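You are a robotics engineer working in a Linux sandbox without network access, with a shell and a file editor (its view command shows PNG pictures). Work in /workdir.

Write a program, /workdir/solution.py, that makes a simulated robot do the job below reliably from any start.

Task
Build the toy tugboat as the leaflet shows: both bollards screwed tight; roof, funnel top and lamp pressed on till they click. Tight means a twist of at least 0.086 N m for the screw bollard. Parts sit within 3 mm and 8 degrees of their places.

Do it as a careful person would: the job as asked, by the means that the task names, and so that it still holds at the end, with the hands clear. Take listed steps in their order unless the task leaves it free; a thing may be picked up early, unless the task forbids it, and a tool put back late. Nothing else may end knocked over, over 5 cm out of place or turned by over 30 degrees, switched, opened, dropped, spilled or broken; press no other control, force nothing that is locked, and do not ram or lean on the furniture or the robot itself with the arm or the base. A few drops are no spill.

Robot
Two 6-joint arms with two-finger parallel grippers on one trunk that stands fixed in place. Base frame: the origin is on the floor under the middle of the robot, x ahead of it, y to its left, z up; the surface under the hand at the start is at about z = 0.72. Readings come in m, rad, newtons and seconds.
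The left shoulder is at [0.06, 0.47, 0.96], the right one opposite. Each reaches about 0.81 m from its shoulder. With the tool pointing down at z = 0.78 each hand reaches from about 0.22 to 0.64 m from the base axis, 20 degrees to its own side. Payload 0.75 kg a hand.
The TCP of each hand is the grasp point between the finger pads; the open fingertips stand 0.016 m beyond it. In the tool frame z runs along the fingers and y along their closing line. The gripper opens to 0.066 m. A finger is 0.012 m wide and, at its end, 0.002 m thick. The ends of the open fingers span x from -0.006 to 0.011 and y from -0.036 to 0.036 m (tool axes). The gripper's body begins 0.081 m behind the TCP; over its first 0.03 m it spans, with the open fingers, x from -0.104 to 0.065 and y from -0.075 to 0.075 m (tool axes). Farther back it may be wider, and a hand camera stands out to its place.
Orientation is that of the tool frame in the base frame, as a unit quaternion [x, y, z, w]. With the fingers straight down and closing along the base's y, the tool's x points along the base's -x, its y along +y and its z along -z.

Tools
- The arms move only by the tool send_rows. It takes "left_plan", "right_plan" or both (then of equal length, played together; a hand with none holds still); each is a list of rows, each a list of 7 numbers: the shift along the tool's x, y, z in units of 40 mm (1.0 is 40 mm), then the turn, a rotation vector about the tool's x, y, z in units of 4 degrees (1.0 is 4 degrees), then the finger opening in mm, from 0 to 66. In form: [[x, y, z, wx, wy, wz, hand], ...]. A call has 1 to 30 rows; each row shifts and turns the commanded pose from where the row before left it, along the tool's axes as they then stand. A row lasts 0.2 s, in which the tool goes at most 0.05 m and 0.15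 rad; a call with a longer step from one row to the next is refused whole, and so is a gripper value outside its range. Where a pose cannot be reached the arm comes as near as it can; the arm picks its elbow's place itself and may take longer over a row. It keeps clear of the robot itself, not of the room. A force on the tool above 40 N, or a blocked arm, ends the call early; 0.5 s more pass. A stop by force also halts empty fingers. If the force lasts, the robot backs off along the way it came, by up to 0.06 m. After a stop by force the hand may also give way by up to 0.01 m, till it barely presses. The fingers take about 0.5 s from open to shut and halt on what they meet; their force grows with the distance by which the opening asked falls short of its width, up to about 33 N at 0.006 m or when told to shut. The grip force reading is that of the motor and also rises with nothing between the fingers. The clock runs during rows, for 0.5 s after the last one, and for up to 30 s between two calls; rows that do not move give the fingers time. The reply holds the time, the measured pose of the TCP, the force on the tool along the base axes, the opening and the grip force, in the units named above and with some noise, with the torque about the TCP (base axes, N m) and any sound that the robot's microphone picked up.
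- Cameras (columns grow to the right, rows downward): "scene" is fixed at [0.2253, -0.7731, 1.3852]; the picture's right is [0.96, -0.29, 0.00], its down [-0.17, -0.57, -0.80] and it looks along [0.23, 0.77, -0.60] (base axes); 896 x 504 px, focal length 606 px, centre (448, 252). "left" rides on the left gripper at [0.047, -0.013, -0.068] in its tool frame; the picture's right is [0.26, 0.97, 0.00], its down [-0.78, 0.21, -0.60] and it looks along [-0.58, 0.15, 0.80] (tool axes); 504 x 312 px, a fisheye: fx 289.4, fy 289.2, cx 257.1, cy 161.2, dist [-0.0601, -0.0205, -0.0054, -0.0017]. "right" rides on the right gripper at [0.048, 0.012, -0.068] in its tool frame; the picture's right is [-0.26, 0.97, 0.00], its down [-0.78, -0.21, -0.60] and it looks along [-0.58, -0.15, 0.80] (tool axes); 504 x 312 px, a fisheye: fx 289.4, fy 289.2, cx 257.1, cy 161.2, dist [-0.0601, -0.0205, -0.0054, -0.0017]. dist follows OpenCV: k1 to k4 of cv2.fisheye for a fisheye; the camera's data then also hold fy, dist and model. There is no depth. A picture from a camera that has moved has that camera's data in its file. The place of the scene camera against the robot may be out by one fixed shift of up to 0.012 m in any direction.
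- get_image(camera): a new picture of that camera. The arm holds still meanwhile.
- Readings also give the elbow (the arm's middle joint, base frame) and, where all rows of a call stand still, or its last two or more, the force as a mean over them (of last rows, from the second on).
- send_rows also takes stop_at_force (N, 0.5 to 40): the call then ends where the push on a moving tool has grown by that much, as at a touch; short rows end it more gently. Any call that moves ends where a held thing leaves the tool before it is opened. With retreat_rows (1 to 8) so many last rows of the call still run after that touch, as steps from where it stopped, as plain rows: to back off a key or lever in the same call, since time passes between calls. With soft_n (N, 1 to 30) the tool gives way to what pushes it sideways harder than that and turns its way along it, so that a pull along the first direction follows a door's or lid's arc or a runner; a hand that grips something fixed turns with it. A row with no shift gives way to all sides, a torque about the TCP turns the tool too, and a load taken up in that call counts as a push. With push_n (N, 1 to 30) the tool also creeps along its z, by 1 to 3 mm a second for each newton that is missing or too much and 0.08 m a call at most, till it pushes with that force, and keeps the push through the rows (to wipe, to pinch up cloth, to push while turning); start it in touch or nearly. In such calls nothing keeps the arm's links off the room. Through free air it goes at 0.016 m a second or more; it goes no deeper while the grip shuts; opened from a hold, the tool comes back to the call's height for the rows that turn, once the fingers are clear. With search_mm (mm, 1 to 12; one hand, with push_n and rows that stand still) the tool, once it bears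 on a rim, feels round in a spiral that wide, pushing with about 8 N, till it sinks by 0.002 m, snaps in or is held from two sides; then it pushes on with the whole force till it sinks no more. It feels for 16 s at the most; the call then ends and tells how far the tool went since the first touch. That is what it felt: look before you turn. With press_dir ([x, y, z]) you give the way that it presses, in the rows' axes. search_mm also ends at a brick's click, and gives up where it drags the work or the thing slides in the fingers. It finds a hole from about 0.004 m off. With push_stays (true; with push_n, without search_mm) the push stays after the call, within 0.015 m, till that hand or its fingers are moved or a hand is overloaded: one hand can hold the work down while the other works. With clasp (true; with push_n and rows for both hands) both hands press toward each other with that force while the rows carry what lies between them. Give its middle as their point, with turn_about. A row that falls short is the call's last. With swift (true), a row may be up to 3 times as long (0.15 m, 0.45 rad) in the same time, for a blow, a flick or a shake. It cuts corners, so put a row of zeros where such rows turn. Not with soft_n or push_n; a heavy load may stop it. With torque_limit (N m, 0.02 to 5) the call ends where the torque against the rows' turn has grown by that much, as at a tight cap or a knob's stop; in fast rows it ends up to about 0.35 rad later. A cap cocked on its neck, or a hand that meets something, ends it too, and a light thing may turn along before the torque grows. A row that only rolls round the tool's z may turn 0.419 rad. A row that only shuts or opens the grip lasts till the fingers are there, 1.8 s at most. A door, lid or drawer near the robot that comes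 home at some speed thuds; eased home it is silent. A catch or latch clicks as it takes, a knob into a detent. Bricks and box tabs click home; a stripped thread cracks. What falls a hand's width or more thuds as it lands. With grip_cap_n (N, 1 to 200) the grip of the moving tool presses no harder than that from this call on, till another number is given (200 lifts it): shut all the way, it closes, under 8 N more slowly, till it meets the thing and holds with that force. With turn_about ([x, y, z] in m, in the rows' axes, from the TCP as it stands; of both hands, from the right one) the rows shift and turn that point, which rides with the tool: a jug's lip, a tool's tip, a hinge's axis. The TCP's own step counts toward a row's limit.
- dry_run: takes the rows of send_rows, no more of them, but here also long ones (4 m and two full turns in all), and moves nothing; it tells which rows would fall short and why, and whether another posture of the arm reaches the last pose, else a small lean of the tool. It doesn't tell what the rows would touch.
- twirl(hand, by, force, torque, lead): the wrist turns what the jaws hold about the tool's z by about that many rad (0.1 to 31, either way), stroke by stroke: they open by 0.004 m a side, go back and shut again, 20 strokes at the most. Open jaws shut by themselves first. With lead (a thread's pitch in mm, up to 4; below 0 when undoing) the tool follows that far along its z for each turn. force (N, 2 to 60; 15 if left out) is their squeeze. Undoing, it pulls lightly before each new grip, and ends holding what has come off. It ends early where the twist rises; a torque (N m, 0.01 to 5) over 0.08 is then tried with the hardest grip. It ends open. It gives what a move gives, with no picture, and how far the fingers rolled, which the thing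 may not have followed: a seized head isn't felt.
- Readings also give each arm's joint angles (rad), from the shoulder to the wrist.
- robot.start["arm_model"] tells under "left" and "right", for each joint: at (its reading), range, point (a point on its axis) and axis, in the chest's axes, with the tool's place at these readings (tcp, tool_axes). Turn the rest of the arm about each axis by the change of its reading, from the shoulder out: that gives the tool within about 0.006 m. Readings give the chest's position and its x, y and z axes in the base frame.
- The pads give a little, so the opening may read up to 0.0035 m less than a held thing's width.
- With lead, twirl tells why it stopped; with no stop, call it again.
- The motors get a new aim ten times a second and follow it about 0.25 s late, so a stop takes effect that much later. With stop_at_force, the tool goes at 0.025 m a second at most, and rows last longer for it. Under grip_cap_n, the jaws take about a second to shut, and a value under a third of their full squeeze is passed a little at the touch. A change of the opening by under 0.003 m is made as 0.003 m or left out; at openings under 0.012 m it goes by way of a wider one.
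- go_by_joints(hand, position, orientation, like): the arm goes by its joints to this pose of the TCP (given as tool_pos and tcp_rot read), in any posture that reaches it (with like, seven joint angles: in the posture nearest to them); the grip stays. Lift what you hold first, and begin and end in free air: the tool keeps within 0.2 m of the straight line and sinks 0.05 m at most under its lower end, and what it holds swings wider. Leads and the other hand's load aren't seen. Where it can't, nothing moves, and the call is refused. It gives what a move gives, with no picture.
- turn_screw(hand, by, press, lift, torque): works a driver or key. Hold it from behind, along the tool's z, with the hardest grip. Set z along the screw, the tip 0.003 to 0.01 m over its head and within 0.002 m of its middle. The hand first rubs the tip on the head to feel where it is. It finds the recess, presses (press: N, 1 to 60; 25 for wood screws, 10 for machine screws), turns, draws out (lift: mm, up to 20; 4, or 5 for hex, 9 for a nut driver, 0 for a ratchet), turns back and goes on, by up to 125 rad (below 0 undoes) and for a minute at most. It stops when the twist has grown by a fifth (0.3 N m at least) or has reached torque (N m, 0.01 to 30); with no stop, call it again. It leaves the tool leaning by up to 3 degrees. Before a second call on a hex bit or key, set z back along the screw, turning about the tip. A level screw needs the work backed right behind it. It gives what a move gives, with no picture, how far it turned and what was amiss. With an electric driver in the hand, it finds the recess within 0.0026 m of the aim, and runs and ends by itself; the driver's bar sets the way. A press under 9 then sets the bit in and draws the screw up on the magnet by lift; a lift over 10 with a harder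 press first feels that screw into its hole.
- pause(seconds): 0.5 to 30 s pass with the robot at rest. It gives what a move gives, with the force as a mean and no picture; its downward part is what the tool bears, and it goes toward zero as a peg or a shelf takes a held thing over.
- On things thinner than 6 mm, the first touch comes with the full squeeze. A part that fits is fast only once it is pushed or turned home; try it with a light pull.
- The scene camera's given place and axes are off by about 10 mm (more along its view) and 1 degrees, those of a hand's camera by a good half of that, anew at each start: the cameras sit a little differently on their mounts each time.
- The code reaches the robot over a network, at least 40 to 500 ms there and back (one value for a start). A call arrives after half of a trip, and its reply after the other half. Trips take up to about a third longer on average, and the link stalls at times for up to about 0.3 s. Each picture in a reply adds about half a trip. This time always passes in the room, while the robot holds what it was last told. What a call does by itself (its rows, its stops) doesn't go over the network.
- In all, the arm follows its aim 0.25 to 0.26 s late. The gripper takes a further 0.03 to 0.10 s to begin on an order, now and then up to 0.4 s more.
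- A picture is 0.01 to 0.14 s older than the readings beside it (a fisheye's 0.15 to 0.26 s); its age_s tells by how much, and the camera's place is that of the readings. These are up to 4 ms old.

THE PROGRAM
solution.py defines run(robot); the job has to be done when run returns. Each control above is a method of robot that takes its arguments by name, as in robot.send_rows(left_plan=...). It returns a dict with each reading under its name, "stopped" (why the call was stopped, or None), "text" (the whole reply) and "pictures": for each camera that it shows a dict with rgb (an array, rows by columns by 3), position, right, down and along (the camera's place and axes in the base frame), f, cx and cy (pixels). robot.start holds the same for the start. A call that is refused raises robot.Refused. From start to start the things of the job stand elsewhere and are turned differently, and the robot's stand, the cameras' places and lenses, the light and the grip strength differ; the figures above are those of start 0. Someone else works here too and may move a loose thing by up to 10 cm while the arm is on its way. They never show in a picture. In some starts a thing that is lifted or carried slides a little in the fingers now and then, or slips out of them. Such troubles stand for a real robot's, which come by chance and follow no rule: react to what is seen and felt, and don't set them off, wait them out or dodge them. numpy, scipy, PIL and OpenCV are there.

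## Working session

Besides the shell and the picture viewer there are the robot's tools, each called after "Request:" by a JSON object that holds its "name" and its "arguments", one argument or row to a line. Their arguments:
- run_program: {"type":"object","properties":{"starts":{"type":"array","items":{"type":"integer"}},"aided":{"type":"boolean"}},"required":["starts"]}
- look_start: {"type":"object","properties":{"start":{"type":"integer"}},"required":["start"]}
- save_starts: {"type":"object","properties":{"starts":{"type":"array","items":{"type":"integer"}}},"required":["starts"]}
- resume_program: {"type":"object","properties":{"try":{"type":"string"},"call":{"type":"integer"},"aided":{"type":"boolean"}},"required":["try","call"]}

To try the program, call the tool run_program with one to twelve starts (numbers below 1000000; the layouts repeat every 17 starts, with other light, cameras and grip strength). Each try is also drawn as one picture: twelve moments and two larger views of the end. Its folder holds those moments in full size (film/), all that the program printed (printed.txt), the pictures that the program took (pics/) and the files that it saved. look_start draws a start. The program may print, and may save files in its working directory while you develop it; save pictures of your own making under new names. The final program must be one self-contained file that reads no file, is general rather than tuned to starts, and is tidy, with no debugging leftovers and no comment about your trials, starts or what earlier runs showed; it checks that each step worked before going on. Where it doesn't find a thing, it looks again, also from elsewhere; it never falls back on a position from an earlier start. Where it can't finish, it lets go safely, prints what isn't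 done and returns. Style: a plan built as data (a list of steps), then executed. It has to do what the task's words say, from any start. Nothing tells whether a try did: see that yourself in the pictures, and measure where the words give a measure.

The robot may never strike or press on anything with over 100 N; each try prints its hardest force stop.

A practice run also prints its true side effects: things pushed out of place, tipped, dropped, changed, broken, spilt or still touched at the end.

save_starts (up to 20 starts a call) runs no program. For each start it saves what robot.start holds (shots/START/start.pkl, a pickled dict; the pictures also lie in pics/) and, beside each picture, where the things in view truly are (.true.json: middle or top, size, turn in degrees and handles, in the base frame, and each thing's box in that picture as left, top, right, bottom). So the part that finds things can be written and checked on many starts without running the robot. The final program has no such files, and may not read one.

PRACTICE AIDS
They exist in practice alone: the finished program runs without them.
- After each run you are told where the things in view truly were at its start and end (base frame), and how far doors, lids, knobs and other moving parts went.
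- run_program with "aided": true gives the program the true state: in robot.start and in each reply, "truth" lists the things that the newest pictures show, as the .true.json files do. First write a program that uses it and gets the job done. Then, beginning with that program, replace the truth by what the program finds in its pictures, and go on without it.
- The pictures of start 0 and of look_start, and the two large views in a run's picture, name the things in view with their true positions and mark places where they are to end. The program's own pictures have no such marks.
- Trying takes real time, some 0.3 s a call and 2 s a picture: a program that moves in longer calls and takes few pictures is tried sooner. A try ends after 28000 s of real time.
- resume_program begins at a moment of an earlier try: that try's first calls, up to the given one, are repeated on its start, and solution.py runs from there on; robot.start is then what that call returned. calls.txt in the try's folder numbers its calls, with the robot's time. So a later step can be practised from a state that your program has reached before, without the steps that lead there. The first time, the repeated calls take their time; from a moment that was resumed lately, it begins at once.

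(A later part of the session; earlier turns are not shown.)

```bash
cd /workdir && cat src/vis.py && cat src/scene.py
```

```text
from geo import *
# ---------------------------------------------------------------- pictures

class Picture:
    """One picture of a hand camera with its fisheye lens."""

    def __init__(self, data):
        self.soft = cv2.GaussianBlur(data["rgb"].astype(np.float32), (0, 0), 0.6)
        self.size = np.array(self.soft.shape[1::-1])
        self.odds = None
        self.focal = np.array([data["f"], data["fy"]])
        self.centre = np.array([data["cx"], data["cy"]])
        self.dist = np.array(data["dist"])
        self.given = frame(data["position"], Rotation.from_matrix(
            np.column_stack([data["right"], data["down"], data["along"]])).as_matrix())
        self.angles = np.linspace(0, 1.35, 600)
        self.bent = self._bend(self.angles)

    def _bend(self, angle):
        k, square = self.dist, angle * angle
        return angle * (1 + square * (k[0] + square * (k[1] + square * (k[2] + square * k[3]))))

    def project(self, points):
        """Pixels of points given in the camera's frame."""
        off_axis = np.maximum(np.hypot(points[..., 0], points[..., 1]), 1e-9)
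        angle = np.arctan2(off_axis, points[..., 2])
        bent = np.where(angle < 1.3, self._bend(np.minimum(angle, 1.3)), angle)
        return self.centre + self.focal * points[..., :2] * (bent / off_axis)[..., None]

    def rays(self, pixels):
        flat = (np.asarray(pixels, float) - self.centre) / self.focal
        bent = np.maximum(np.linalg.norm(flat, axis=-1), 1e-9)
        angle = np.interp(bent, self.bent, self.angles)
        return np.concatenate([flat * (np.sin(angle) / bent)[..., None], np.cos(angle)[..., None]], -1)

    def holds(self, pixels, margin=2.0):
        framed = ((pixels >= margin) & (pixels <= self.size - 1 - margin)).all(-1)
        return framed & (np.linalg.norm((pixels - self.centre) / self.focal, axis=-1) < 0.93)

    def colours(self, pixels):
        pixels = np.asarray(pixels, np.float32)
        flat = pixels.reshape(-1, 2)
        padded = np.zeros((-(-len(flat) // 256) * 256 + 256, 2), np.float32)
        padded[:len(flat)] = flat
        found = cv2.remap(self.soft, padded.reshape(-1, 256, 2), None, cv2.INTER_CUBIC, borderMode=cv2.BORDER_REPLICATE)
        return found.reshape(-1, 3)[:len(flat)].reshape(pixels.shape[:-1] + (3,))

    def board_colour(self):
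        """The colour in which the board shows, or None if too little of it does."""
        pixels = self.soft[::3, ::3].reshape(-1, 3)
        tint = np.log(pixels[:, ::2] + 8) - np.log(pixels[:, 1:2] + 8)
        board = (tint[:, 0] < -0.14) & (np.abs(tint[:, 1]) < 0.16) & (pixels[:, 1] > 50)
        if board.mean() < 0.02:
            return None
        board = (np.abs(tint - np.median(tint[board], 0)).max(1) < 0.07) & (pixels[:, 1] > 50)
        return np.median(pixels[board], 0)

    def sort_hues(self, board):
        """Work out for every other pixel how likely each paint is."""
        logs = np.log(cv2.resize(self.soft, None, fx=0.5, fy=0.5, interpolation=cv2.INTER_AREA) * (PAINTS["teal"] / board) + 8)
        features = np.stack([logs.mean(2), logs[..., 0] - logs[..., 1], logs[..., 2] - logs[..., 1]], -1)[:, :, None]
        table = np.array(list(HUES.values()), np.float32)
        distance = (((features.astype(np.float32) - table[:, 0::2]) / table[:, 1::2]) ** 2).sum(3)
        odds = (1 + distance / 8) ** -5.5 / table[:, 1::2].prod(1) ** 0.5
        self.odds = (255 * odds / (odds.sum(2, keepdims=True) + 0.02)).astype(np.uint8)

    def hues(self, pixels):
        cell = np.clip((pixels + 0.5) / 2, 0, self.size // 2 - 1).astype(int)
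        return self.odds[cell[..., 1], cell[..., 0]]


def render(camera, bodies, rays):
    """Depth, body index, shaded colour and hue that a camera would see along its rays; bodies are (shape, pose)."""
    depth, owner, hue = np.full(len(rays), np.inf), np.full(len(rays), -1), np.full(len(rays), -1)
    colour = np.tile(np.array(PAINTS["table"], np.float32), (len(rays), 1))
    for index, (shape, pose) in enumerate(bodies):
        local = inverse(pose) @ camera
        reach, face = shape.cast(local[:3, 3], rays @ local[:3, :3].T)
        nearer = np.flatnonzero(reach < depth)
        upward = shape.normals[face[nearer]] @ pose[2, :3]
        mirrors = (shape.paints[face[nearer]] == HUE_OF["steel"]) & (upward < 0.5)
        depth[nearer], owner[nearer], hue[nearer] = reach[nearer], index, np.where(mirrors, -1, shape.paints[face[nearer]])
        colour[nearer] = shape.colours[face[nearer]] * np.where(mirrors, 0.36, 0.72 + 0.28 * upward)[:, None]
    return depth, owner, colour, hue


class Edges:
    """Points on the visible edges of one body in one picture, and where the picture shows them."""

    def __init__(self, **fields):
        self.__dict__.update(fields)

    def only(self, keep):
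        return Edges(**{k: v[keep] if isinstance(v, np.ndarray) else v for k, v in self.__dict__.items()})


def expected_edges(picture, camera, bodies, wanted, spacing=4.0, guard=None):
    """For each wanted body, its edges that should show, with the colour step expected across them."""
    found = []
    for index in wanted:
        shape, pose = bodies[index]
        local = inverse(camera) @ pose
        edge, fraction = shape.outline(inverse(local)[:3, 3], spacing / picture.focal[0])
        points, tangents = shape.on_edges(edge, fraction)
        seen = carry(local, points)
        pixels = picture.project(seen)
        along = unit(picture.project(carry(local, points + tangents * 1e-4)) - pixels)
        edges = Edges(body=index, edge=edge, fraction=fraction, points=points, pixels=pixels,
                      normals=along[:, ::-1] * (1, -1), depth=np.linalg.norm(seen, axis=1))
        keep = picture.holds(pixels, 3.0) & (seen[:, 2] > 0)
        if guard is not None:
            cell = np.clip(np.round(pixels).astype(int), 0, picture.size - 1)
            keep &= ~guard[cell[:, 1], cell[:, 0]]
        found.append(edges.only(keep))
    if not found:
        return []
    probes = np.concatenate([e.pixels[:, None] + e.normals[:, None] * np.array([-1.3, -0.25, 0.25, 1.3])[:, None]
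                             for e in found])
    depth, owner, colour, _ = render(camera, bodies, picture.rays(probes.reshape(-1, 2)))
    depth, owner, colour = depth.reshape(-1, 4), owner.reshape(-1, 4), colour.reshape(-1, 4, 3)
    start = 0
    for k, edges in enumerate(found):
        part = slice(start, start + len(edges.depth))
        start = part.stop
        beyond, mine = depth[part] - edges.depth[:, None], owner[part] == edges.body
        slack = 0.0008 + 0.012 * edges.depth[:, None]
        touching = (mine & (np.abs(beyond) < 2 * slack))[:, 1:3].any(1)
        open_view = (beyond[:, 1:3].max(1) > -0.5 * slack[:, 0]) & ((beyond > -slack) | mine).all(1)
        gap = np.clip(np.minimum(beyond[:, 2], 1) - np.minimum(beyond[:, 1], 1), -0.008, 0.008) / 0.008
        gap = np.where(np.abs(gap) > 0.3, gap, 0)[:, None]
        before, after = colour[part, 0] * (1 + 0.2 * np.minimum(gap, 0)), colour[part, 3] * (1 - 0.2 * np.maximum(gap, 0))
        edges.step, edges.border = after - before, mine[:, 0] != mine[:, 3]
        plain = (np.abs(colour[part, 0] - colour[part, 1]).max(1) < 25) & (np.abs(colour[part, 2] - colour[part, 3]).max(1) < 25)
        edges.plain = plain
        found[k] = edges.only(touching & open_view & (np.linalg.norm(edges.step, axis=1) > 14))
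    return found


def match_edges(picture, edges, reach):
    """Search across each expected edge for the colour step that suits it best."""
    steps = np.arange(-reach - 1.0, reach + 1.01, 0.5)
    lines = edges.pixels[:, None] + edges.normals[:, None] * steps[:, None]
    side = edges.normals[:, None, ::-1] * (1, -1)
    profile = (picture.colours(lines - side) + picture.colours(lines) + picture.colours(lines + side)) / 3
    slope = profile[:, 2:] - profile[:, :-2]
    steps = steps[1:-1]
    way = unit(edges.step)[:, None]
    rise = (slope * way).sum(2)
    stray = np.linalg.norm(slope - rise[..., None] * way, axis=2)
    peak = np.zeros_like(rise, bool)
    peak[:, 1:-1] = (rise[:, 1:-1] >= rise[:, :-2]) & (rise[:, 1:-1] > rise[:, 2:])
    due = np.linalg.norm(edges.step, axis=1)[:, None] * 0.3
    merit = np.minimum(rise - 0.5 * stray, due + 0.2 * rise) * np.exp(-0.5 * (steps / (0.8 * reach)) ** 2)
    merit = np.where(peak & picture.holds(lines[:, 1:-1], 1.0), merit, -1)
    best = np.clip(merit.argmax(1), 1, len(steps) - 2)
    row = np.arange(len(best))
    low, top, high = rise[row, best - 1], rise[row, best], rise[row, best + 1]
    offset = steps[best] + 0.25 * np.clip((low - high) / np.minimum(low - 2 * top + high, -1e-6), -1, 1)
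    edges.offset = offset
    edges.target = edges.pixels + edges.normals * offset[:, None]
    edges.weight = np.where((merit[row, best] > 0) & (top > np.maximum(2.0, 0.2 * due[:, 0])), top ** 2 / (top ** 2 + 64), 0)
    edges.weight *= np.where(edges.plain, 1, 0.4)
    return edges


def edge_terms(picture, local, edges, scale):
    """Residuals in pixels, their derivatives by a small motion of the body in its own frame, and robust weights."""
    seen = carry(local, edges.points)
    pixels = picture.project(seen)
    miss = ((pixels - edges.target) * edges.normals).sum(1)
    slope = np.stack([((picture.project(seen + 1e-6 * axis) - pixels) * edges.normals).sum(1) / 1e-6
                      for axis in local[:3, :3].T], 1)
    weight = edges.weight / (1 + (miss / scale) ** 2) ** 2
    return miss, np.hstack([slope, cross(edges.points, slope)]), weight
from space import *
# ---------------------------------------------------------------- what the cameras tell

FLAT = np.array([30 * MM, 30 * MM, 1e-6, 1e-6, 1e-6, 1.0])
SLACK = np.array([0.35 * MM] * 3 + [0.002] * 3)
IN_CRADLE = np.array([1 * MM, 1 * MM, 1e-6, 1e-6, 1e-6, 0.008])
ARM_SPREAD = np.array([0.01] * 3 + [0.03] * 3 + [0.001] + [0.03] * 5)
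KNUCKLES = {side: Shape().box((-32, 29), sorted((side * 9, side * 45)), (-81, -39), "finger").done() for side in (-1, 1)}


class Shot:
    """A picture with the joint angles at which it was taken."""

    def __init__(self, arm, picture):
        self.arm, self.picture, self.joints, self.opening = arm, picture, arm.joints.copy(), arm.opening
        self.slack, self.masks = np.eye(4), None
        self.slack = inverse(self.camera) @ arm.trim @ self.camera
        board = picture.board_colour()
        arm.board_colour = arm.board_colour if board is None else board
        picture.sort_hues(arm.board_colour)

    @property
    def camera(self):
        return self.arm.base @ linkage(self.joints + self.arm.zero)[2] @ self.arm.mount @ self.slack

    def hand(self, shapes=FINGERS):
        tool = self.camera @ inverse(self.arm.mount)
        return [(shape, tool @ frame((0, side * self.opening / 2, 0))) for side, shape in shapes.items()]

    def sketch(self, bodies):
        """The distance and the hue of the bodies at every third pixel."""
        cells = np.stack(np.meshgrid(*(np.arange(1, size, 3) for size in self.picture.size)), -1)
        depth, _, _, hue = render(self.camera, bodies, self.picture.rays(cells.reshape(-1, 2)))
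        return depth.reshape(cells.shape[:2]), hue.reshape(cells.shape[:2])

    def guard(self, held=False):
        """The pixels that the hand may cover; a held part is seen up to the very fingers."""
        if self.masks is None:
            masks = [np.isfinite(self.sketch(self.hand(shapes))[0]).repeat(3, 0).repeat(3, 1) for shapes in (KNUCKLES, FINGERS)]
            self.masks = [cv2.dilate(mask.astype(np.uint8), np.ones((9, 9))) > 0 for mask in (masks[0] | masks[1], masks[0])]
        return self.masks[held]

    def shows(self, point):
        seen = carry(inverse(self.camera), point)
        pixel = self.picture.project(seen)
        return seen[2] > 0 and self.picture.holds(pixel, 8) and not self.guard()[int(pixel[1]), int(pixel[0])]

    def edges(self, parts, wanted, reach, spacing=3.0, held=False):
        bodies = [(part.shape, part.pose) for part in parts] + self.hand()
        found = expected_edges(self.picture, self.camera, bodies, [parts.index(part) for part in wanted], spacing, self.guard(held))
        return [(part, match_edges(self.picture, edges, reach)) for part, edges in zip(wanted, found) if len(edges.depth)]


def in_frame(terms, pose, target):
    """Turn derivatives by a motion in the frame `pose` into those by a motion in the frame `target`."""
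    local = inverse(target) @ pose
    shift = terms[:, :3] @ local[:3, :3].T
    return np.hstack([shift, terms[:, 3:] @ local[:3, :3].T + cross(local[:3, 3], shift)])


def find_mount(arm, shots):
    """Work out how the camera sits on the hand from the outlines of the fingers."""
    shifts = (np.array(list(np.ndindex(15, 15, 19))) - (7, 7, 9)) * (2, 2, 2.5) * MM
    score, arm.mount = np.zeros(len(shifts)), arm.nominal_mount

    def outlines(shot):
        fingers = [(shape, frame((0, side * shot.opening / 2, 0))) for side, shape in FINGERS.items()]
        found = expected_edges(shot.picture, arm.mount, fingers, (0, 1), 3.0)
        return [(inverse(arm.mount) @ pose, edges.only(edges.border)) for (_, pose), edges in zip(fingers, found)]

    for shot in shots:
        grey = np.log(shot.picture.soft.max(2) + 5)
        bright = cv2.GaussianBlur(np.clip(grey, *np.percentile(grey, (20, 50))), (0, 0), 1.5)
        for _, edges in outlines(shot):
            edges = edges.only((edges.points[:, 2] > -0.025) & (np.arange(len(edges.depth)) % 2 == 0))
            for way in (-1, 1):
                points = shot.picture.rays(edges.pixels + way * 6 * edges.normals) * edges.depth[:, None]
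                cell = np.clip(shot.picture.project(points - shifts[:, None]).astype(int), 0, shot.picture.size - 1)
                score += way * bright[cell[..., 1], cell[..., 0]] @ np.sign(edges.step[:, 0])
    arm.mount = arm.nominal_mount @ frame(shifts[score.argmax()])
    prior = np.diag(np.repeat([0.01, 0.015], 3) ** -2.0)
    for reach in (12, 8, 6, 4, 3, 2, 2):
        normal, pull, fits = prior.copy(), prior @ step_of(inverse(arm.nominal_mount) @ arm.mount), []
        for shot in shots:
            for local, edges in outlines(shot):
                miss, slope, weight = edge_terms(shot.picture, local, match_edges(shot.picture, edges, reach), max(0.6, 0.35 * reach))
                slope = -in_frame(slope, local, np.eye(4))
                normal, pull = normal + slope.T @ (slope * weight[:, None]), pull + slope.T @ (weight * miss)
                fits.extend((np.abs(miss) < 0.8) & (weight > 0))
        arm.mount = arm.mount @ nudge(-np.linalg.solve(normal, pull))
    return np.mean(fits)


def calibrate(shots, parts, loose, reaches):
    """Adjust the arms, the pictures and the loose parts together till the parts' edges fit all pictures."""
    arms = list(dict.fromkeys(shot.arm for shot in shots))
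    places, size = {}, 0
    for thing, count in [(arm, 12) for arm in arms] + [(thing, 6) for thing in shots + loose]:
        places[thing], size = np.arange(size, size + count), size + count
    for reach in reaches:
        found = [(shot, part, edges) for shot in shots for part, edges in shot.edges(parts, parts, reach, 4.0 + reach / 4)]
        for scale in (max(0.8, 0.6 * reach), max(0.6, 0.3 * reach)):
            spread, pull = np.zeros(size), np.zeros(size)
            for arm in arms:
                spread[places[arm]], pull[places[arm]] = ARM_SPREAD, np.append(step_of(inverse(arm.shoulder) @ arm.base), arm.zero)
            for shot in shots:
                spread[places[shot]], pull[places[shot]] = SLACK * max(1, reach / 6), step_of(shot.slack)
            for part in loose:
                spread[places[part]] = FLAT * (0.2, 0.2, 1, 1, 1, 0.2)
            normal, pull, chains, fits = np.diag(spread ** -2), pull / spread ** 2, {}, {shot: [0] for shot in shots}
            for shot in shots:
                axes, pivots, _ = linkage(shot.joints + shot.arm.zero)
                joints = np.hstack([cross(pivots, axes), axes])
                chains[shot] = shot.camera, np.vstack([np.eye(6), joints]).T
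            for shot, part, edges in found:
                camera, chain = chains[shot]
                miss, slope, weight = edge_terms(shot.picture, inverse(camera) @ part.pose, edges, scale)
                terms = [-in_frame(slope, part.pose, shot.arm.base) @ chain, -in_frame(slope, part.pose, camera)]
                index = [places[shot.arm], places[shot]]
                if part in loose:
                    terms.append(in_frame(slope, part.pose, frame(part.pose[:3, 3])))
                    index.append(places[part])
                terms, index, weight = np.hstack(terms), np.concatenate(index), weight / max(1, reach / 3) ** 2
                normal[np.ix_(index, index)] += terms.T @ (terms * weight[:, None])
                pull[index] += terms.T @ (weight * miss)
                fits[shot].extend((np.abs(miss) < 0.8) & (weight > 0))
            step = -np.linalg.solve(normal, pull)
            for arm in arms:
                arm.base, arm.zero = arm.base @ nudge(step[places[arm][:6]]), arm.zero + step[places[arm][6:]]
            for shot in shots:
                shot.slack = shot.slack @ nudge(step[places[shot]])
            for part in loose:
                part.pose = frame(part.pose[:3, 3] + step[places[part][:3]], rot_of(step[places[part][3:]]) @ part.pose[:3, :3])
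    return np.array([np.mean(fits[shot]) for shot in shots])


def fit(shots, parts, moving, spread, reaches, about=None, held=False):
    """Move some parts as one body till their edges fit the pictures; gives the share of edges that do, and their number."""
    about = frame(moving[0].middle) if about is None else about
    first, total, fits = [part.pose for part in moving], np.zeros(6), []
    for reach in reaches:
        found = [(shot, shot.camera, part, edges) for shot in shots for part, edges in shot.edges(parts, moving, reach, 2.0, held)]
        for scale in (max(0.8, 0.6 * reach), max(0.7, 0.4 * reach), max(0.6, 0.25 * reach)):
            normal, pull, fits = np.diag(spread ** -2.0), total / spread ** 2, []
            doubt = max(1, reach / 2) * max(1, sum(len(entry[3].depth) for entry in found) / 300)
            for shot, camera, part, edges in found:
                miss, slope, weight = edge_terms(shot.picture, inverse(camera) @ part.pose, edges, scale)
                slope, weight = in_frame(slope, part.pose, shifted(about, about[:3, :3] @ total[:3])), weight / doubt
                normal, pull = normal + slope.T @ (slope * weight[:, None]), pull + slope.T @ (weight * miss)
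                fits.extend((np.abs(miss) < 0.9) & (weight > 0))
            total = total - np.linalg.solve(normal, pull)
            for part, pose in zip(moving, first):
                part.pose = about @ nudge(total) @ inverse(about) @ pose
    for part, pose in zip(moving, first):
        if part.kind.repeats == ROUND:
            part.pose = part.pose @ frame(rot=rot_z(-step_of(inverse(pose) @ part.pose)[5]))
    return np.sum(fits) / (len(fits) + 5), len(fits)


def register(shot, parts, plays, boat, spread, reaches):
    """Move the camera of a picture, the parts of the boat as one, and each known part within its play, till their edges fit.

    Gives for each part that shows the share of its edges that fit and their number, and the motion of the boat."""
    known, slack, keel = list(plays), shot.slack, frame(boat[0].middle)
    first, middles = [part.pose for part in known], [frame(part.middle) for part in known]
    spreads = np.concatenate([spread, IN_CRADLE, *plays.values()])
    total, shares = np.zeros(len(spreads)), {}
    for reach in reaches:
        found, shares = shot.edges(parts, known, reach, 2.0), {}
        for scale in (max(0.8, 0.6 * reach), max(0.7, 0.4 * reach), max(0.6, 0.25 * reach)):
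            firm = spreads ** -2.0 * np.where(np.arange(len(spreads)) < 12, 1, max(1, reach / 3) ** 2)
            normal, pull, camera = np.diag(firm), total * firm, shot.camera
            for part, edges in found:
                miss, slope, weight = edge_terms(shot.picture, inverse(camera) @ part.pose, edges, scale)
                terms = np.hstack([-in_frame(slope, part.pose, camera), in_frame(slope, part.pose, keel) * (part in boat),
                                   in_frame(slope, part.pose, frame(part.middle))])
                index = np.append(np.arange(12), np.arange(12, 18) + 6 * known.index(part))
                shares[part] = np.mean((np.abs(miss) < 0.9) & (weight > 0)), len(miss)
                weight = weight / max(1, reach / 2) / (1 + len(miss) / 150)
                normal[np.ix_(index, index)] += terms.T @ (terms * weight[:, None])
                pull[index] += terms.T @ (weight * miss)
            total = total - np.linalg.solve(normal, pull)
            shot.slack, motion = slack @ nudge(total[:6]), keel @ nudge(total[6:12]) @ inverse(keel)
            for part, pose, middle, step in zip(known, first, middles, total.reshape(-1, 6)[2:]):
                part.pose = (motion if part in boat else np.eye(4)) @ middle @ nudge(step) @ inverse(middle) @ pose
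    return shares, motion


def align(shot, parts):
    """Turn the camera of a picture till the colours of known parts roughly fall where they show."""
    _, hue = shot.sketch([(part.shape, part.pose) for part in parts])
    hue = np.where(cv2.dilate((hue >= 0).astype(np.uint8), np.ones((13, 13))) > 0, np.maximum(hue, HUE_OF["teal"]), -1)
    row, column = np.nonzero((hue >= 0) & ~shot.guard()[1::3, 1::3])
    row, column = (index[::len(index) // 1200 + 1] for index in (row, column))
    if len(row) < 200:
        return
    rays, best = shot.picture.rays(np.column_stack([column, row]) * 3 + 1), np.zeros(3)
    for step, count in ((0.03, 9), (0.01, 7)):
        turns = best + (np.array(list(np.ndindex(count, count, count))) - count // 2) * step
        pixels = shot.picture.project(rays @ Rotation.from_rotvec(turns).as_matrix())
        cell = np.clip(pixels.astype(int), 0, shot.picture.size - 1)
        odds = shot.picture.odds[cell[..., 1] // 2, cell[..., 0] // 2, hue[row, column]]
        seen = shot.picture.holds(pixels) & ~shot.guard()[cell[..., 1], cell[..., 0]]
        best = turns[((odds * seen).sum(1) / (seen.sum(1) + 30) - 300 * (turns ** 2).sum(1)).argmax()]
    shot.slack = shot.slack @ frame(rot=rot_of(best))


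class Layers:
    """What the pictures show at a few heights over a patch of the table, leaving out the parts that are known."""

    LEVELS = np.array([4, 11, 19, 32]) * MM
    patterns = {}

    def __init__(self, shots, parts, low, high, cell, floor=TABLE_TOP):
        self.low, self.cell = np.array(low), cell
        cells = tuple(((np.array(high) - low) / cell).astype(int))
        self.floor = height_map(parts, self.low, cells, cell, floor)
        flat = self.low + np.stack(np.meshgrid(*map(np.arange, cells), indexing="ij"), -1) * cell
        points = np.concatenate([np.dstack([flat, self.floor + level]).reshape(-1, 3) for level in self.LEVELS]).astype(np.float32)
        total, weight = np.zeros((len(points), len(HUES)), np.float32), np.zeros((len(points), 1), np.float32)
        for shot in shots:
            seen = carry(inverse(shot.camera).astype(np.float32), points)
            reach = np.linalg.norm(seen, axis=1)
            index = np.flatnonzero((seen[:, 2] > 0.55 * reach) & (reach < 0.55))
            pixels = shot.picture.project(seen[index])
            inside = shot.picture.holds(pixels)
            index, pixels = index[inside], pixels[inside]
            column, row = (pixels + 0.5).astype(int).T
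            depth, hue = shot.sketch([(part.shape, part.pose) for part in parts])
            known = cv2.dilate((hue[..., None] == np.arange(len(HUES))).astype(np.uint8), np.ones((3, 3)))
            known[..., HUE_OF["teal"]] = 0
            known[..., HUE_OF["steel"]] = known[..., HUE_OF["white"]] = known[..., HUE_OF["steel"]] | known[..., HUE_OF["white"]]
            share = ((depth[row // 3, column // 3] > reach[index]) & ~shot.guard()[row, column]) * (0.2 / reach[index]) ** 3
            total[index] += shot.picture.hues(pixels) * (1 - known[row // 3, column // 3]) * (share[:, None] / 255).astype(np.float32)
            weight[index, 0] += share
        self.odds = ((total @ ALIKE + 0.02 * 0.3) / (weight + 0.02)).reshape(len(self.LEVELS), *cells, -1)

    def pattern(self, kind, rest):
        """How a part shows in the layers when it is seen from all round: a zero-mean mask for each level and hue."""
        key = kind, rest, self.cell
        if key not in self.patterns:
            corners = carry(kind.rests[rest], kind.shape.vertices)
            middle = (corners.min(0) + corners.max(0)) / 2 * (1, 1, 0)
            pose, half = shifted(kind.rests[rest], -middle), int((np.hypot(*(corners - middle).T[:2]).max() + 0.01) / self.cell)
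            flat = (np.array(list(np.ndindex(2 * half + 1, 2 * half + 1))) - half) * self.cell
            masks = {}
            for k, height in enumerate(self.LEVELS[self.LEVELS < max(corners[:, 2].max() + MM, 0.005)]):
                points, shares = np.column_stack([flat, np.full(len(flat), height)]), np.zeros((len(flat), len(HUES)))
                for eye in [0.25 * UP] + [rot_z(turn * np.pi / 4) @ (0.13, 0, 0.22) for turn in range(8)]:
                    hue = render(frame(eye), [(kind.shape, pose)], unit(points - eye))[3]
                    shares += (hue[:, None] == np.arange(len(HUES))) / 9
                for hue in np.flatnonzero(shares.max(0) > 0.3):
                    mask = shares[:, hue].reshape(2 * half + 1, -1).astype(np.float32)
                    near = cv2.dilate((shares.sum(1) > 0.4).reshape(mask.shape).astype(np.uint8),
                                      cv2.getStructuringElement(cv2.MORPH_ELLIPSE, (2 * int(0.008 / self.cell) + 1,) * 2)) > 0
                    masks[k, hue] = (mask - mask[near].mean()) * near
            scale = sum((mask ** 2).sum() for mask in masks.values())
            self.patterns[key] = pose, {which: mask / scale for which, mask in masks.items()}, half
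        return self.patterns[key]

    def guesses(self, kind, rest, count):
        """The likeliest poses of a part that lies in a given way, with their scores."""
        pose, masks, half = self.pattern(kind, rest)
        on_end = abs(kind.rests[rest][2, 2]) > 0.9
        period = 360 // kind.repeats if on_end else 360
        yaws = np.arange(0, period, 15 if half * self.cell < 0.05 else 7.5 if half * self.cell < 0.1 else 5)
        best, which = np.full(self.floor.shape, -1, np.float32), np.zeros(self.floor.shape)
        for yaw in yaws:
            spin = cv2.getRotationMatrix2D((half, half), yaw, 1)
            score = sum(cv2.filter2D(self.odds[level, ..., hue], -1, cv2.warpAffine(mask, spin, mask.shape))
                        for (level, hue), mask in masks.items())
            which[score > best], best = yaw, np.maximum(best, score)
        best *= np.where(self.floor > TABLE_TOP + MM, 1, 0.7)
        found = []
        for _ in range(count):
            cell = np.unravel_index(best.argmax(), best.shape)
            around = tuple(slice(max(k - half // 2, 0), k + half // 2 + 1) for k in cell)
            place = (*(self.low + np.array(cell) * self.cell), np.percentile(self.floor[around], 60))
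            found.append((float(best[cell]), frame(place, rot_z(np.radians(which[cell]))) @ pose))
            best[around] = -1
        return found


def nearest(shots, point, count):
    return sorted((shot for shot in shots if shot.shows(point)), key=lambda shot: np.linalg.norm(shot.camera[:3, 3] - point))[:count]


def around(parts, part):
    """The parts that may hide or back a part, and the part itself."""
    return [other for other in parts if other is not part and
            np.linalg.norm(other.middle - part.middle) < other.shape.radius + part.shape.radius + 0.08] + [part]


def agreement(shots, parts, part):
    """How well the pictures show the part's colours where it should show."""
    odds, bodies = [], [(other.shape, other.pose) for other in parts]
    for shot in shots:
        corners = shot.picture.project(carry(inverse(shot.camera) @ part.pose, part.shape.vertices))
        low, high = np.maximum(corners.min(0), 0), np.minimum(corners.max(0), shot.picture.size - 1)
        pixels = low + np.array(list(np.ndindex(22, 22))) / 21 * np.maximum(high - low, 0)
        pixels = pixels[shot.picture.holds(pixels)]
        _, owner, _, hue = render(shot.camera, bodies + shot.hand(), shot.picture.rays(pixels))
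        mine = (owner == parts.index(part)) & (hue >= 0)
        shown = shot.picture.hues(pixels[mine]) @ ALIKE / 255
        odds.extend(shown[np.arange(mine.sum()), hue[mine]])
    return np.sum(odds) / (len(odds) + 10)


def merit(shots, parts, part, spread, reaches=(8, 5, 3, 2)):
    """Fit a part to the pictures; gives how well it then suits them, and how many of its edge points should show."""
    company = around(parts, part)
    share, count = fit(shots, company, [part], spread, reaches)
    return share + 0.5 * agreement(shots, company, part), count
```

```bash
cd /workdir && cat src/bench.py && cat src/steps.py
```

```text
from scene import *
# ---------------------------------------------------------------- what stands on the table

ROUGH = np.array([30 * MM, 30 * MM, 10 * MM, 0.04, 0.04, 0.3])
NEARBY = FLAT * (0.2, 0.2, 1, 1, 1, 0.3)
DRIFT = np.array([1.2 * MM] * 3 + [0.006] * 3)
OVERVIEWS = ((0.29, -5, 66), (0.33, 5, 30), (0.33, 5, 10), (0.38, 14, 66))
SURVEY = ((-0.1, 0.05), (0.07, 0.07), (0.04, 0.25), (-0.15, 0.25))
BOARD_IN_HULL = frame((-0.018, -0.06, 0))
UNKNOWN = Part(Kind("unknown", Shape().box((0, 800), (-600, 600), (0, 90), "table")), frame((0.1, 0, BOARD_TOP)))
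SURE, FAIR, LIKELY = 0.9, 0.78, 0.68
NOTHING = np.zeros((0, 3))


def overlap(one, other):
    """Whether the middle of either part lies within the other."""
    inside = [carry(inverse(a.pose), b.middle) for a, b in ((one, other), (other, one))]
    return any(((point > part.shape.low - 2 * MM) & (point < part.shape.high + 2 * MM)).all()
               for point, part in zip(inside, (one, other)) if part.shape.radius < 0.1)


def play(part):
    """How far a part may stand from where it is thought to be."""
    turn = 0.35 * MM / part.shape.radius
    if part.kind in (HULL, BOARD):
        return np.array([0.15 * MM] * 3 + [turn / 2] * 3)
    return np.array([0.5 * MM, 0.5 * MM, 0.3 * MM, turn, turn, turn]) * (1 if part.fitted else (1, 1, 0.7, 0.3, 0.3, 1))


def suspects(layers, shots, known, kind, rest, count):
    """Places where parts of this kind may lie in this way, each with its merit."""
    on_end, found = abs(kind.rests[rest][2, 2]) > 0.9, []
    turns = (0, np.pi) if kind.repeats == 1 or not on_end else (0, QUARTER) if kind.repeats == 2 else (0,)
    for score, pose in layers.guesses(kind, rest, count + 6):
        if score < 0.1 or len(found) > count and sum(worth > SURE for worth, _ in found) >= count:
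            break
        parts = [Part(kind, spun(pose, turn, carry(pose, kind.shape.middle))) for turn in turns]
        trials = [(merit(nearest(shots, part.middle, 5), known, part, NEARBY)[0], part) for part in parts]
        found.append(max(trials, key=lambda trial: trial[0]))
    return found


class Bench:
    """All that is known of the things on the table, and the moves that serve to look at them."""

    def __init__(self, link):
        self.arms, self.parts, self.missing = link.arms, [], list(KIT)
        self.hull, self.board, self.leads = None, None, []

    def loose(self, kind):
        return [part for part in self.parts if part.kind is kind and not part.fitted]

    def ground(self, *without, wary=False, coming=()):
        """The free space; a wary one also keeps above anything that has not been found."""
        wall = self.hull.pose[:2, 3] + (0.14, 0.05) if self.hull else (0.6, 0)
        return Ground([part for part in self.parts if part not in without] + [UNKNOWN] * wary + list(coming), wall)

    def travel(self, arm, joints, ground, load=NOTHING):
        """Take an arm, with the points of its load, to some joint angles; the other one makes way first."""
        other = self.arms[arm is self.arms[0]]
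        if np.abs(other.joints - other.rest).max() > 0.1:
            self.park(other)
        self.go(arm, joints, ground, load)

    def climb(self, arm):
        """Raise an empty hand over all that may stand on the table unseen."""
        short = BOARD_TOP + UNKNOWN.shape.high[2] + 0.015 - carry(arm.pose, hand_points(arm, arm.opening))[:, 2].min()
        if short > 0.01:
            self.go(arm, raised(arm, arm.joints, arm.pose[2, 3] + short), self.ground())

    def park(self, arm):
        if self.missing:
            self.climb(arm)
        self.go(arm, arm.rest, self.ground(wary=bool(self.missing)))

    def go(self, arm, joints, ground, load=NOTHING):
        """Take an arm to some joint angles; fingers that are to open wider do so only at the end."""
        arm.trim, grip = np.eye(4), arm.grip
        points = np.concatenate([hand_points(arm, arm.opening if len(load) else min(grip, arm.opening)), load])
        if np.abs(joints - arm.joints).max() > 2e-3:
            path = low_route(arm, ground, joints, points) if len(load) else None
            if path is None:
                stops = route(arm, ground, joints, points)
                path = np.concatenate([arm.path_to(a, b) for a, b in zip(stops, stops[1:])])
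            else: note('  low route', len(path), np.array([arm.pose_at(q)[2, 3] - BOARD_TOP for q in path[::2]]) / MM)  #DEV
            arm.get_in_step()
            arm.grip = grip if grip < arm.opening + 3 * MM else arm.opening
            arm.follow(path, settle=2)
        arm.set_grip(grip)

    def look(self, arm, *doubtful, spread=DRIFT, host=None):
        """Take a picture, and correct the arm's reading by the parts in it that are not in doubt.

        The places of the boat and of the `host` are corrected too, and a loose part that is plainly not there counts as lost."""
        shot, poses = Shot(arm, arm.photograph()), {part: part.pose for part in self.parts}
        boat = [part for part in self.parts if part.fitted and part is not self.board]
        plays = {part: play(part) for part in self.parts if part not in doubtful}
        shares, motion = register(shot, self.parts, plays, boat, spread, (8, 4, 2))
        shot.shares = {part: share for part, (share, count) in shares.items() if count >= 40}
        shot.moved = step_of(inverse(motion @ poses[host]) @ host.pose) if host else None  #DEV
        for part, pose in poses.items():
            part.pose = part.pose if part is host else motion @ pose if part in boat else pose
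        shot.moved = shot.moved, 'boat', step_of(inverse(self.board.pose @ inverse(BOARD_IN_HULL)) @ self.hull.pose)[[0, 1, 5]] / (MM, MM, np.pi / 180)  #DEV
        arm.trim = shot.camera @ inverse(arm.mount) @ inverse(arm.pose) @ arm.trim
        shot.quality = np.median(list(shot.shares.values()) or [0])  #DEV
        if np.median(list(shot.shares.values()) or [0]) > 0.45:
            for part, share in shot.shares.items():
                if share < 0.2 and not part.fitted and agreement([shot], around(self.parts, part), part) < 0.12:
                    note('  audit', part.kind.name, share, shot)  #DEV
                    self.lose(part)
        return shot

    def visit(self, arm, target, distances):
        """Bring the camera before a spot from several sides in turn."""
        ground, eyes = self.ground(wary=True), []
        self.climb(arm)
        for distance in distances:
            for further in (0.0, 0.04, 0.08, 0.13):
                joints = viewpoint(arm, ground, target, distance + further, eyes)
                if joints is not None:
                    arm.grip = WIDE_OPEN
                    self.travel(arm, joints, ground)
                    eyes.append((arm.pose @ arm.mount)[:3, 3])
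                    yield
                    break

    def overview(self, arm, aside=0.0):
        shots = []
        for x, tilt, opening in OVERVIEWS:
            pose = frame((x, (aside - 0.03) * arm.mirror, 1.04), tool_turn(0, np.radians(tilt)))
            if not shots or np.abs(arm.joints_at(pose) - arm.joints).max() > 0.05:
                self.travel(arm, arm.joints_at(pose), self.ground(wary=True))
            arm.set_grip(opening * MM)
            shots.append(Shot(arm, arm.photograph()))
        return shots

    def find_big(self, kind, shots, layers):
        """Find the hull or the deck in pictures that do not yet agree with each other."""
        pose, trials = layers.guesses(kind, 0, 1)[0][1], []
        for turn in (0, np.pi):
            parts = [Part(kind, spun(pose, turn, pose[:3, 3])) for _ in shots]
            scores = [np.prod(fit([shot], [part], [part], ROUGH, (20, 14, 10, 6, 3, 2))) for shot, part in zip(shots, parts)]
            trials.append((sum(scores), parts[np.argmax(scores)].pose))
        pose = max(trials, key=lambda trial: trial[0])[1]
        return Part(kind, frame((*pose[:2, 3], BOARD_TOP), rot_z(heading(pose))))

    def get_bearings(self, arm):
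        """Calibrate an arm on the hull and the deck, from another place if they do not show well."""
        for aside in (0.0, -0.08, 0.06):
            arm.base, arm.zero = arm.shoulder.copy(), np.zeros(6)
            shots, parts = self.overview(arm, aside), self.parts
            if find_mount(arm, shots) < 0.5:
                continue
            if not parts:
                layers = Layers(shots, [], (0.1, -0.4), (0.75, 0.4), 4 * MM, BOARD_TOP)
                parts = [self.find_big(kind, shots, layers) for kind in (HULL, DECK_PLATE)]
            for shot in shots:
                align(shot, parts)
            if np.median(calibrate(shots, parts, [] if self.parts else parts, (20, 14, 10, 7, 5, 3))) > 0.45:
                self.parts, self.hull, self.hull.fitted = parts, parts[0], True
                return shots
        raise Setback("the hull and the deck do not show")

    def survey(self):
        """Look the whole table over with both hands, calibrating them on the way, and find the parts."""
        self.parts, self.missing, self.hull, everything = [], list(KIT), None, []
        for arm in self.arms:
            shots = self.get_bearings(arm)
            for count, (ahead, aside) in enumerate(SURVEY):
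                for _ in self.visit(arm, self.hull.pose[:3, 3] + (ahead, 0.015 - aside * arm.mirror, 0.01), (0.28, 0.22)):
                    shots.append(Shot(arm, arm.photograph()))
                    if count < 2:
                        align(shots[-1], self.parts)
                        calibrate(shots, self.parts, [], (10, 5))
            everything += shots
        calibrate(everything, self.parts, self.parts, (8, 5, 3))
        self.board = Part(BOARD, self.hull.pose @ BOARD_IN_HULL)
        self.board.fitted = True
        self.parts.append(self.board)
        middle = self.hull.pose[:2, 3]
        for usual in (True, False):
            doubtful = self.search(everything, middle - (0.3, 0.42), middle + (0.2, 0.45), SURE, usual)
        self.quality = calibrate(everything, self.parts, self.parts, (5, 3, 2))
        self.check(doubtful)
        self.seek(everywhere=True)

    def search(self, shots, low, high, least, usual=False):
        """Find missing parts in pictures of a patch of the table, lying as they usually do or in any way; gives the doubtful finds."""
        if not self.missing or not shots:
            return []
        layers, doubtful = Layers(shots, self.parts, low, high, 2 * MM), []
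        found = [suspect for kind in dict.fromkeys(self.missing) for rest in range(len(kind.rests))
                 if not usual or rest == (kind is LAMP)
                 for suspect in suspects(layers, shots, self.parts, kind, rest, self.missing.count(kind))]
        for worth, part in sorted(found, key=lambda suspect: -suspect[0]):
            if worth > LIKELY - 0.15 and part.kind in self.missing and not any(overlap(part, other) for other in self.parts + doubtful):
                if worth > least:
                    part.merit = worth  #DEV
                    note('  found', part.kind.name, worth, part.middle / MM, np.degrees(lean(part.pose)))  #DEV
                    self.add(part)
                else:
                    note('  doubtful', part.kind.name, worth, part.middle / MM, np.degrees(lean(part.pose)))  #DEV
                    doubtful.append(part)
        return doubtful

    def search_round(self, spot, reach, distances, least):
        arms = self.arms[::1 if spot[1] < 0 else -1]
        for arm in arms:
            shots = [self.look(arm) for _ in self.visit(arm, spot, distances)]
            note('  seek', spot / MM, [kind.name for kind in self.missing], *shots)  #DEV
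            if len(shots) > 1:
                return self.search(shots, spot[:2] - reach, spot[:2] + reach, least)
        return []

    def check(self, doubtful):
        """Take a close look at the likeliest of some doubtful finds."""
        for part in doubtful[:3]:
            if part.kind in self.missing:
                self.search_round(part.middle, part.shape.radius + 0.04, (0.2, 0.18, 0.18), FAIR)

    def seek(self, everywhere=False):
        """Look for the missing parts where they were last seen, and then, if asked, all over the table."""
        spots = [self.hull.pose[:3, 3] + (x, y, 0.01) for y in (0.1, -0.08, 0.29, -0.27) for x in (-0.13, 0.07)] * everywhere
        while self.missing and (self.leads or spots):
            self.check(self.search_round((self.leads or spots).pop(0), 0.15, (0.28, 0.24, 0.22), SURE))
        self.leads = []

    def add(self, part):
        self.missing.remove(part.kind)
        self.parts.append(part)

    def lose(self, part, spot=None):
        """Forget where a part is, and note where to look for it first."""
        self.parts.remove(part)
        self.missing.append(part.kind)
        self.leads.append(np.append((part.middle if spot is None else spot)[:2], BOARD_TOP + 0.015))
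from plan import *
# ---------------------------------------------------------------- the plan

class Step:
    """A part to be fitted: on which part and where, how deep it goes in, and which of its points have to meet."""

    def __init__(self, name, kind, host, at, depth, fasten=None, marks=((0, 0, 0),), yaw=0.0, rests=0.0):
        self.name, self.kind, self.host, self.fasten, self.rests = name, kind, host, fasten, rests * MM
        self.offset, self.depth, self.marks = frame(np.array(at) * MM, rot_z(yaw)), depth * MM, np.array(marks) * MM


def corners(length, width):
    return level(oblong(length, width), 0)


STEPS = [
    Step("aft ballast weight", WEIGHT, "hull", (POCKETS[0], 0, FLOOR), 4.4, marks=corners(14, 14)),
    Step("fore ballast weight", WEIGHT, "hull", (POCKETS[1], 0, FLOOR), 4.4, marks=corners(14, 14)),
    Step("deck", DECK_PLATE, "hull", (-0.75, 0, RIM), 20.5, marks=[(x, 0, 0) for x in HOLES]),
    Step("aft bollard", BOLLARD, "hull", (STUDS[0], 0, RIM + DECK), 14.6, "screw", rests=7.6),
    Step("fore bollard", BOLLARD, "hull", (STUDS[1], 0, RIM + DECK), 14.6, "screw", rests=7.6),
    Step("port barrel", BARREL, "deck", (*CUP, DECK), 6.4),
    Step("starboard barrel", BARREL, "deck", (CUP[0], -CUP[1], DECK), 6.4),
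    Step("port life ring", LIFE_RING, "deck", (*PEG, DECK), 11.1),
    Step("starboard life ring", LIFE_RING, "deck", (PEG[0], -PEG[1], DECK), 11.1),
    Step("cabin", CABIN_BOX, "deck", (0.15, 0, DECK), 12.6, marks=corners(45, 23)),
    Step("lower red funnel ring", RED_RING, "cabin", (POST, 0, CABIN), 51.5),
    Step("white funnel ring", WHITE_RING, "cabin", (POST, 0, CABIN + RING), 51.5 - RING),
    Step("upper red funnel ring", RED_RING, "cabin", (POST, 0, CABIN + 2 * RING), 51.5 - 2 * RING),
    Step("funnel top", FUNNEL_TOP, "cabin", (POST, 0, CABIN + 3 * RING + 0.8), 50.7 - 3 * RING, "press", rests=2.5),
    Step("wheelhouse", WHEELHOUSE, "cabin", (26.95, 0, CABIN), 7.2, marks=corners(16, 19)),
    Step("roof", ROOF_PLATE, "wheelhouse", (0, 0, HOUSE), 5.3, "press", corners(18, 21), rests=2.5),
    Step("mast", MAST, "roof", (0, 0, ROOF), 11.7),
    Step("pennant", PENNANT, "mast", (0, 0, 26), 40.7, yaw=np.pi),
    Step("lamp", LAMP, "mast", (0, 0, 57.2), 9.5, "press", rests=4),
    Step("paddle wheel", WHEEL, "hull", FORK, 27.0, marks=[(0, y, 0) for y in (-27, 27)]),
]
```

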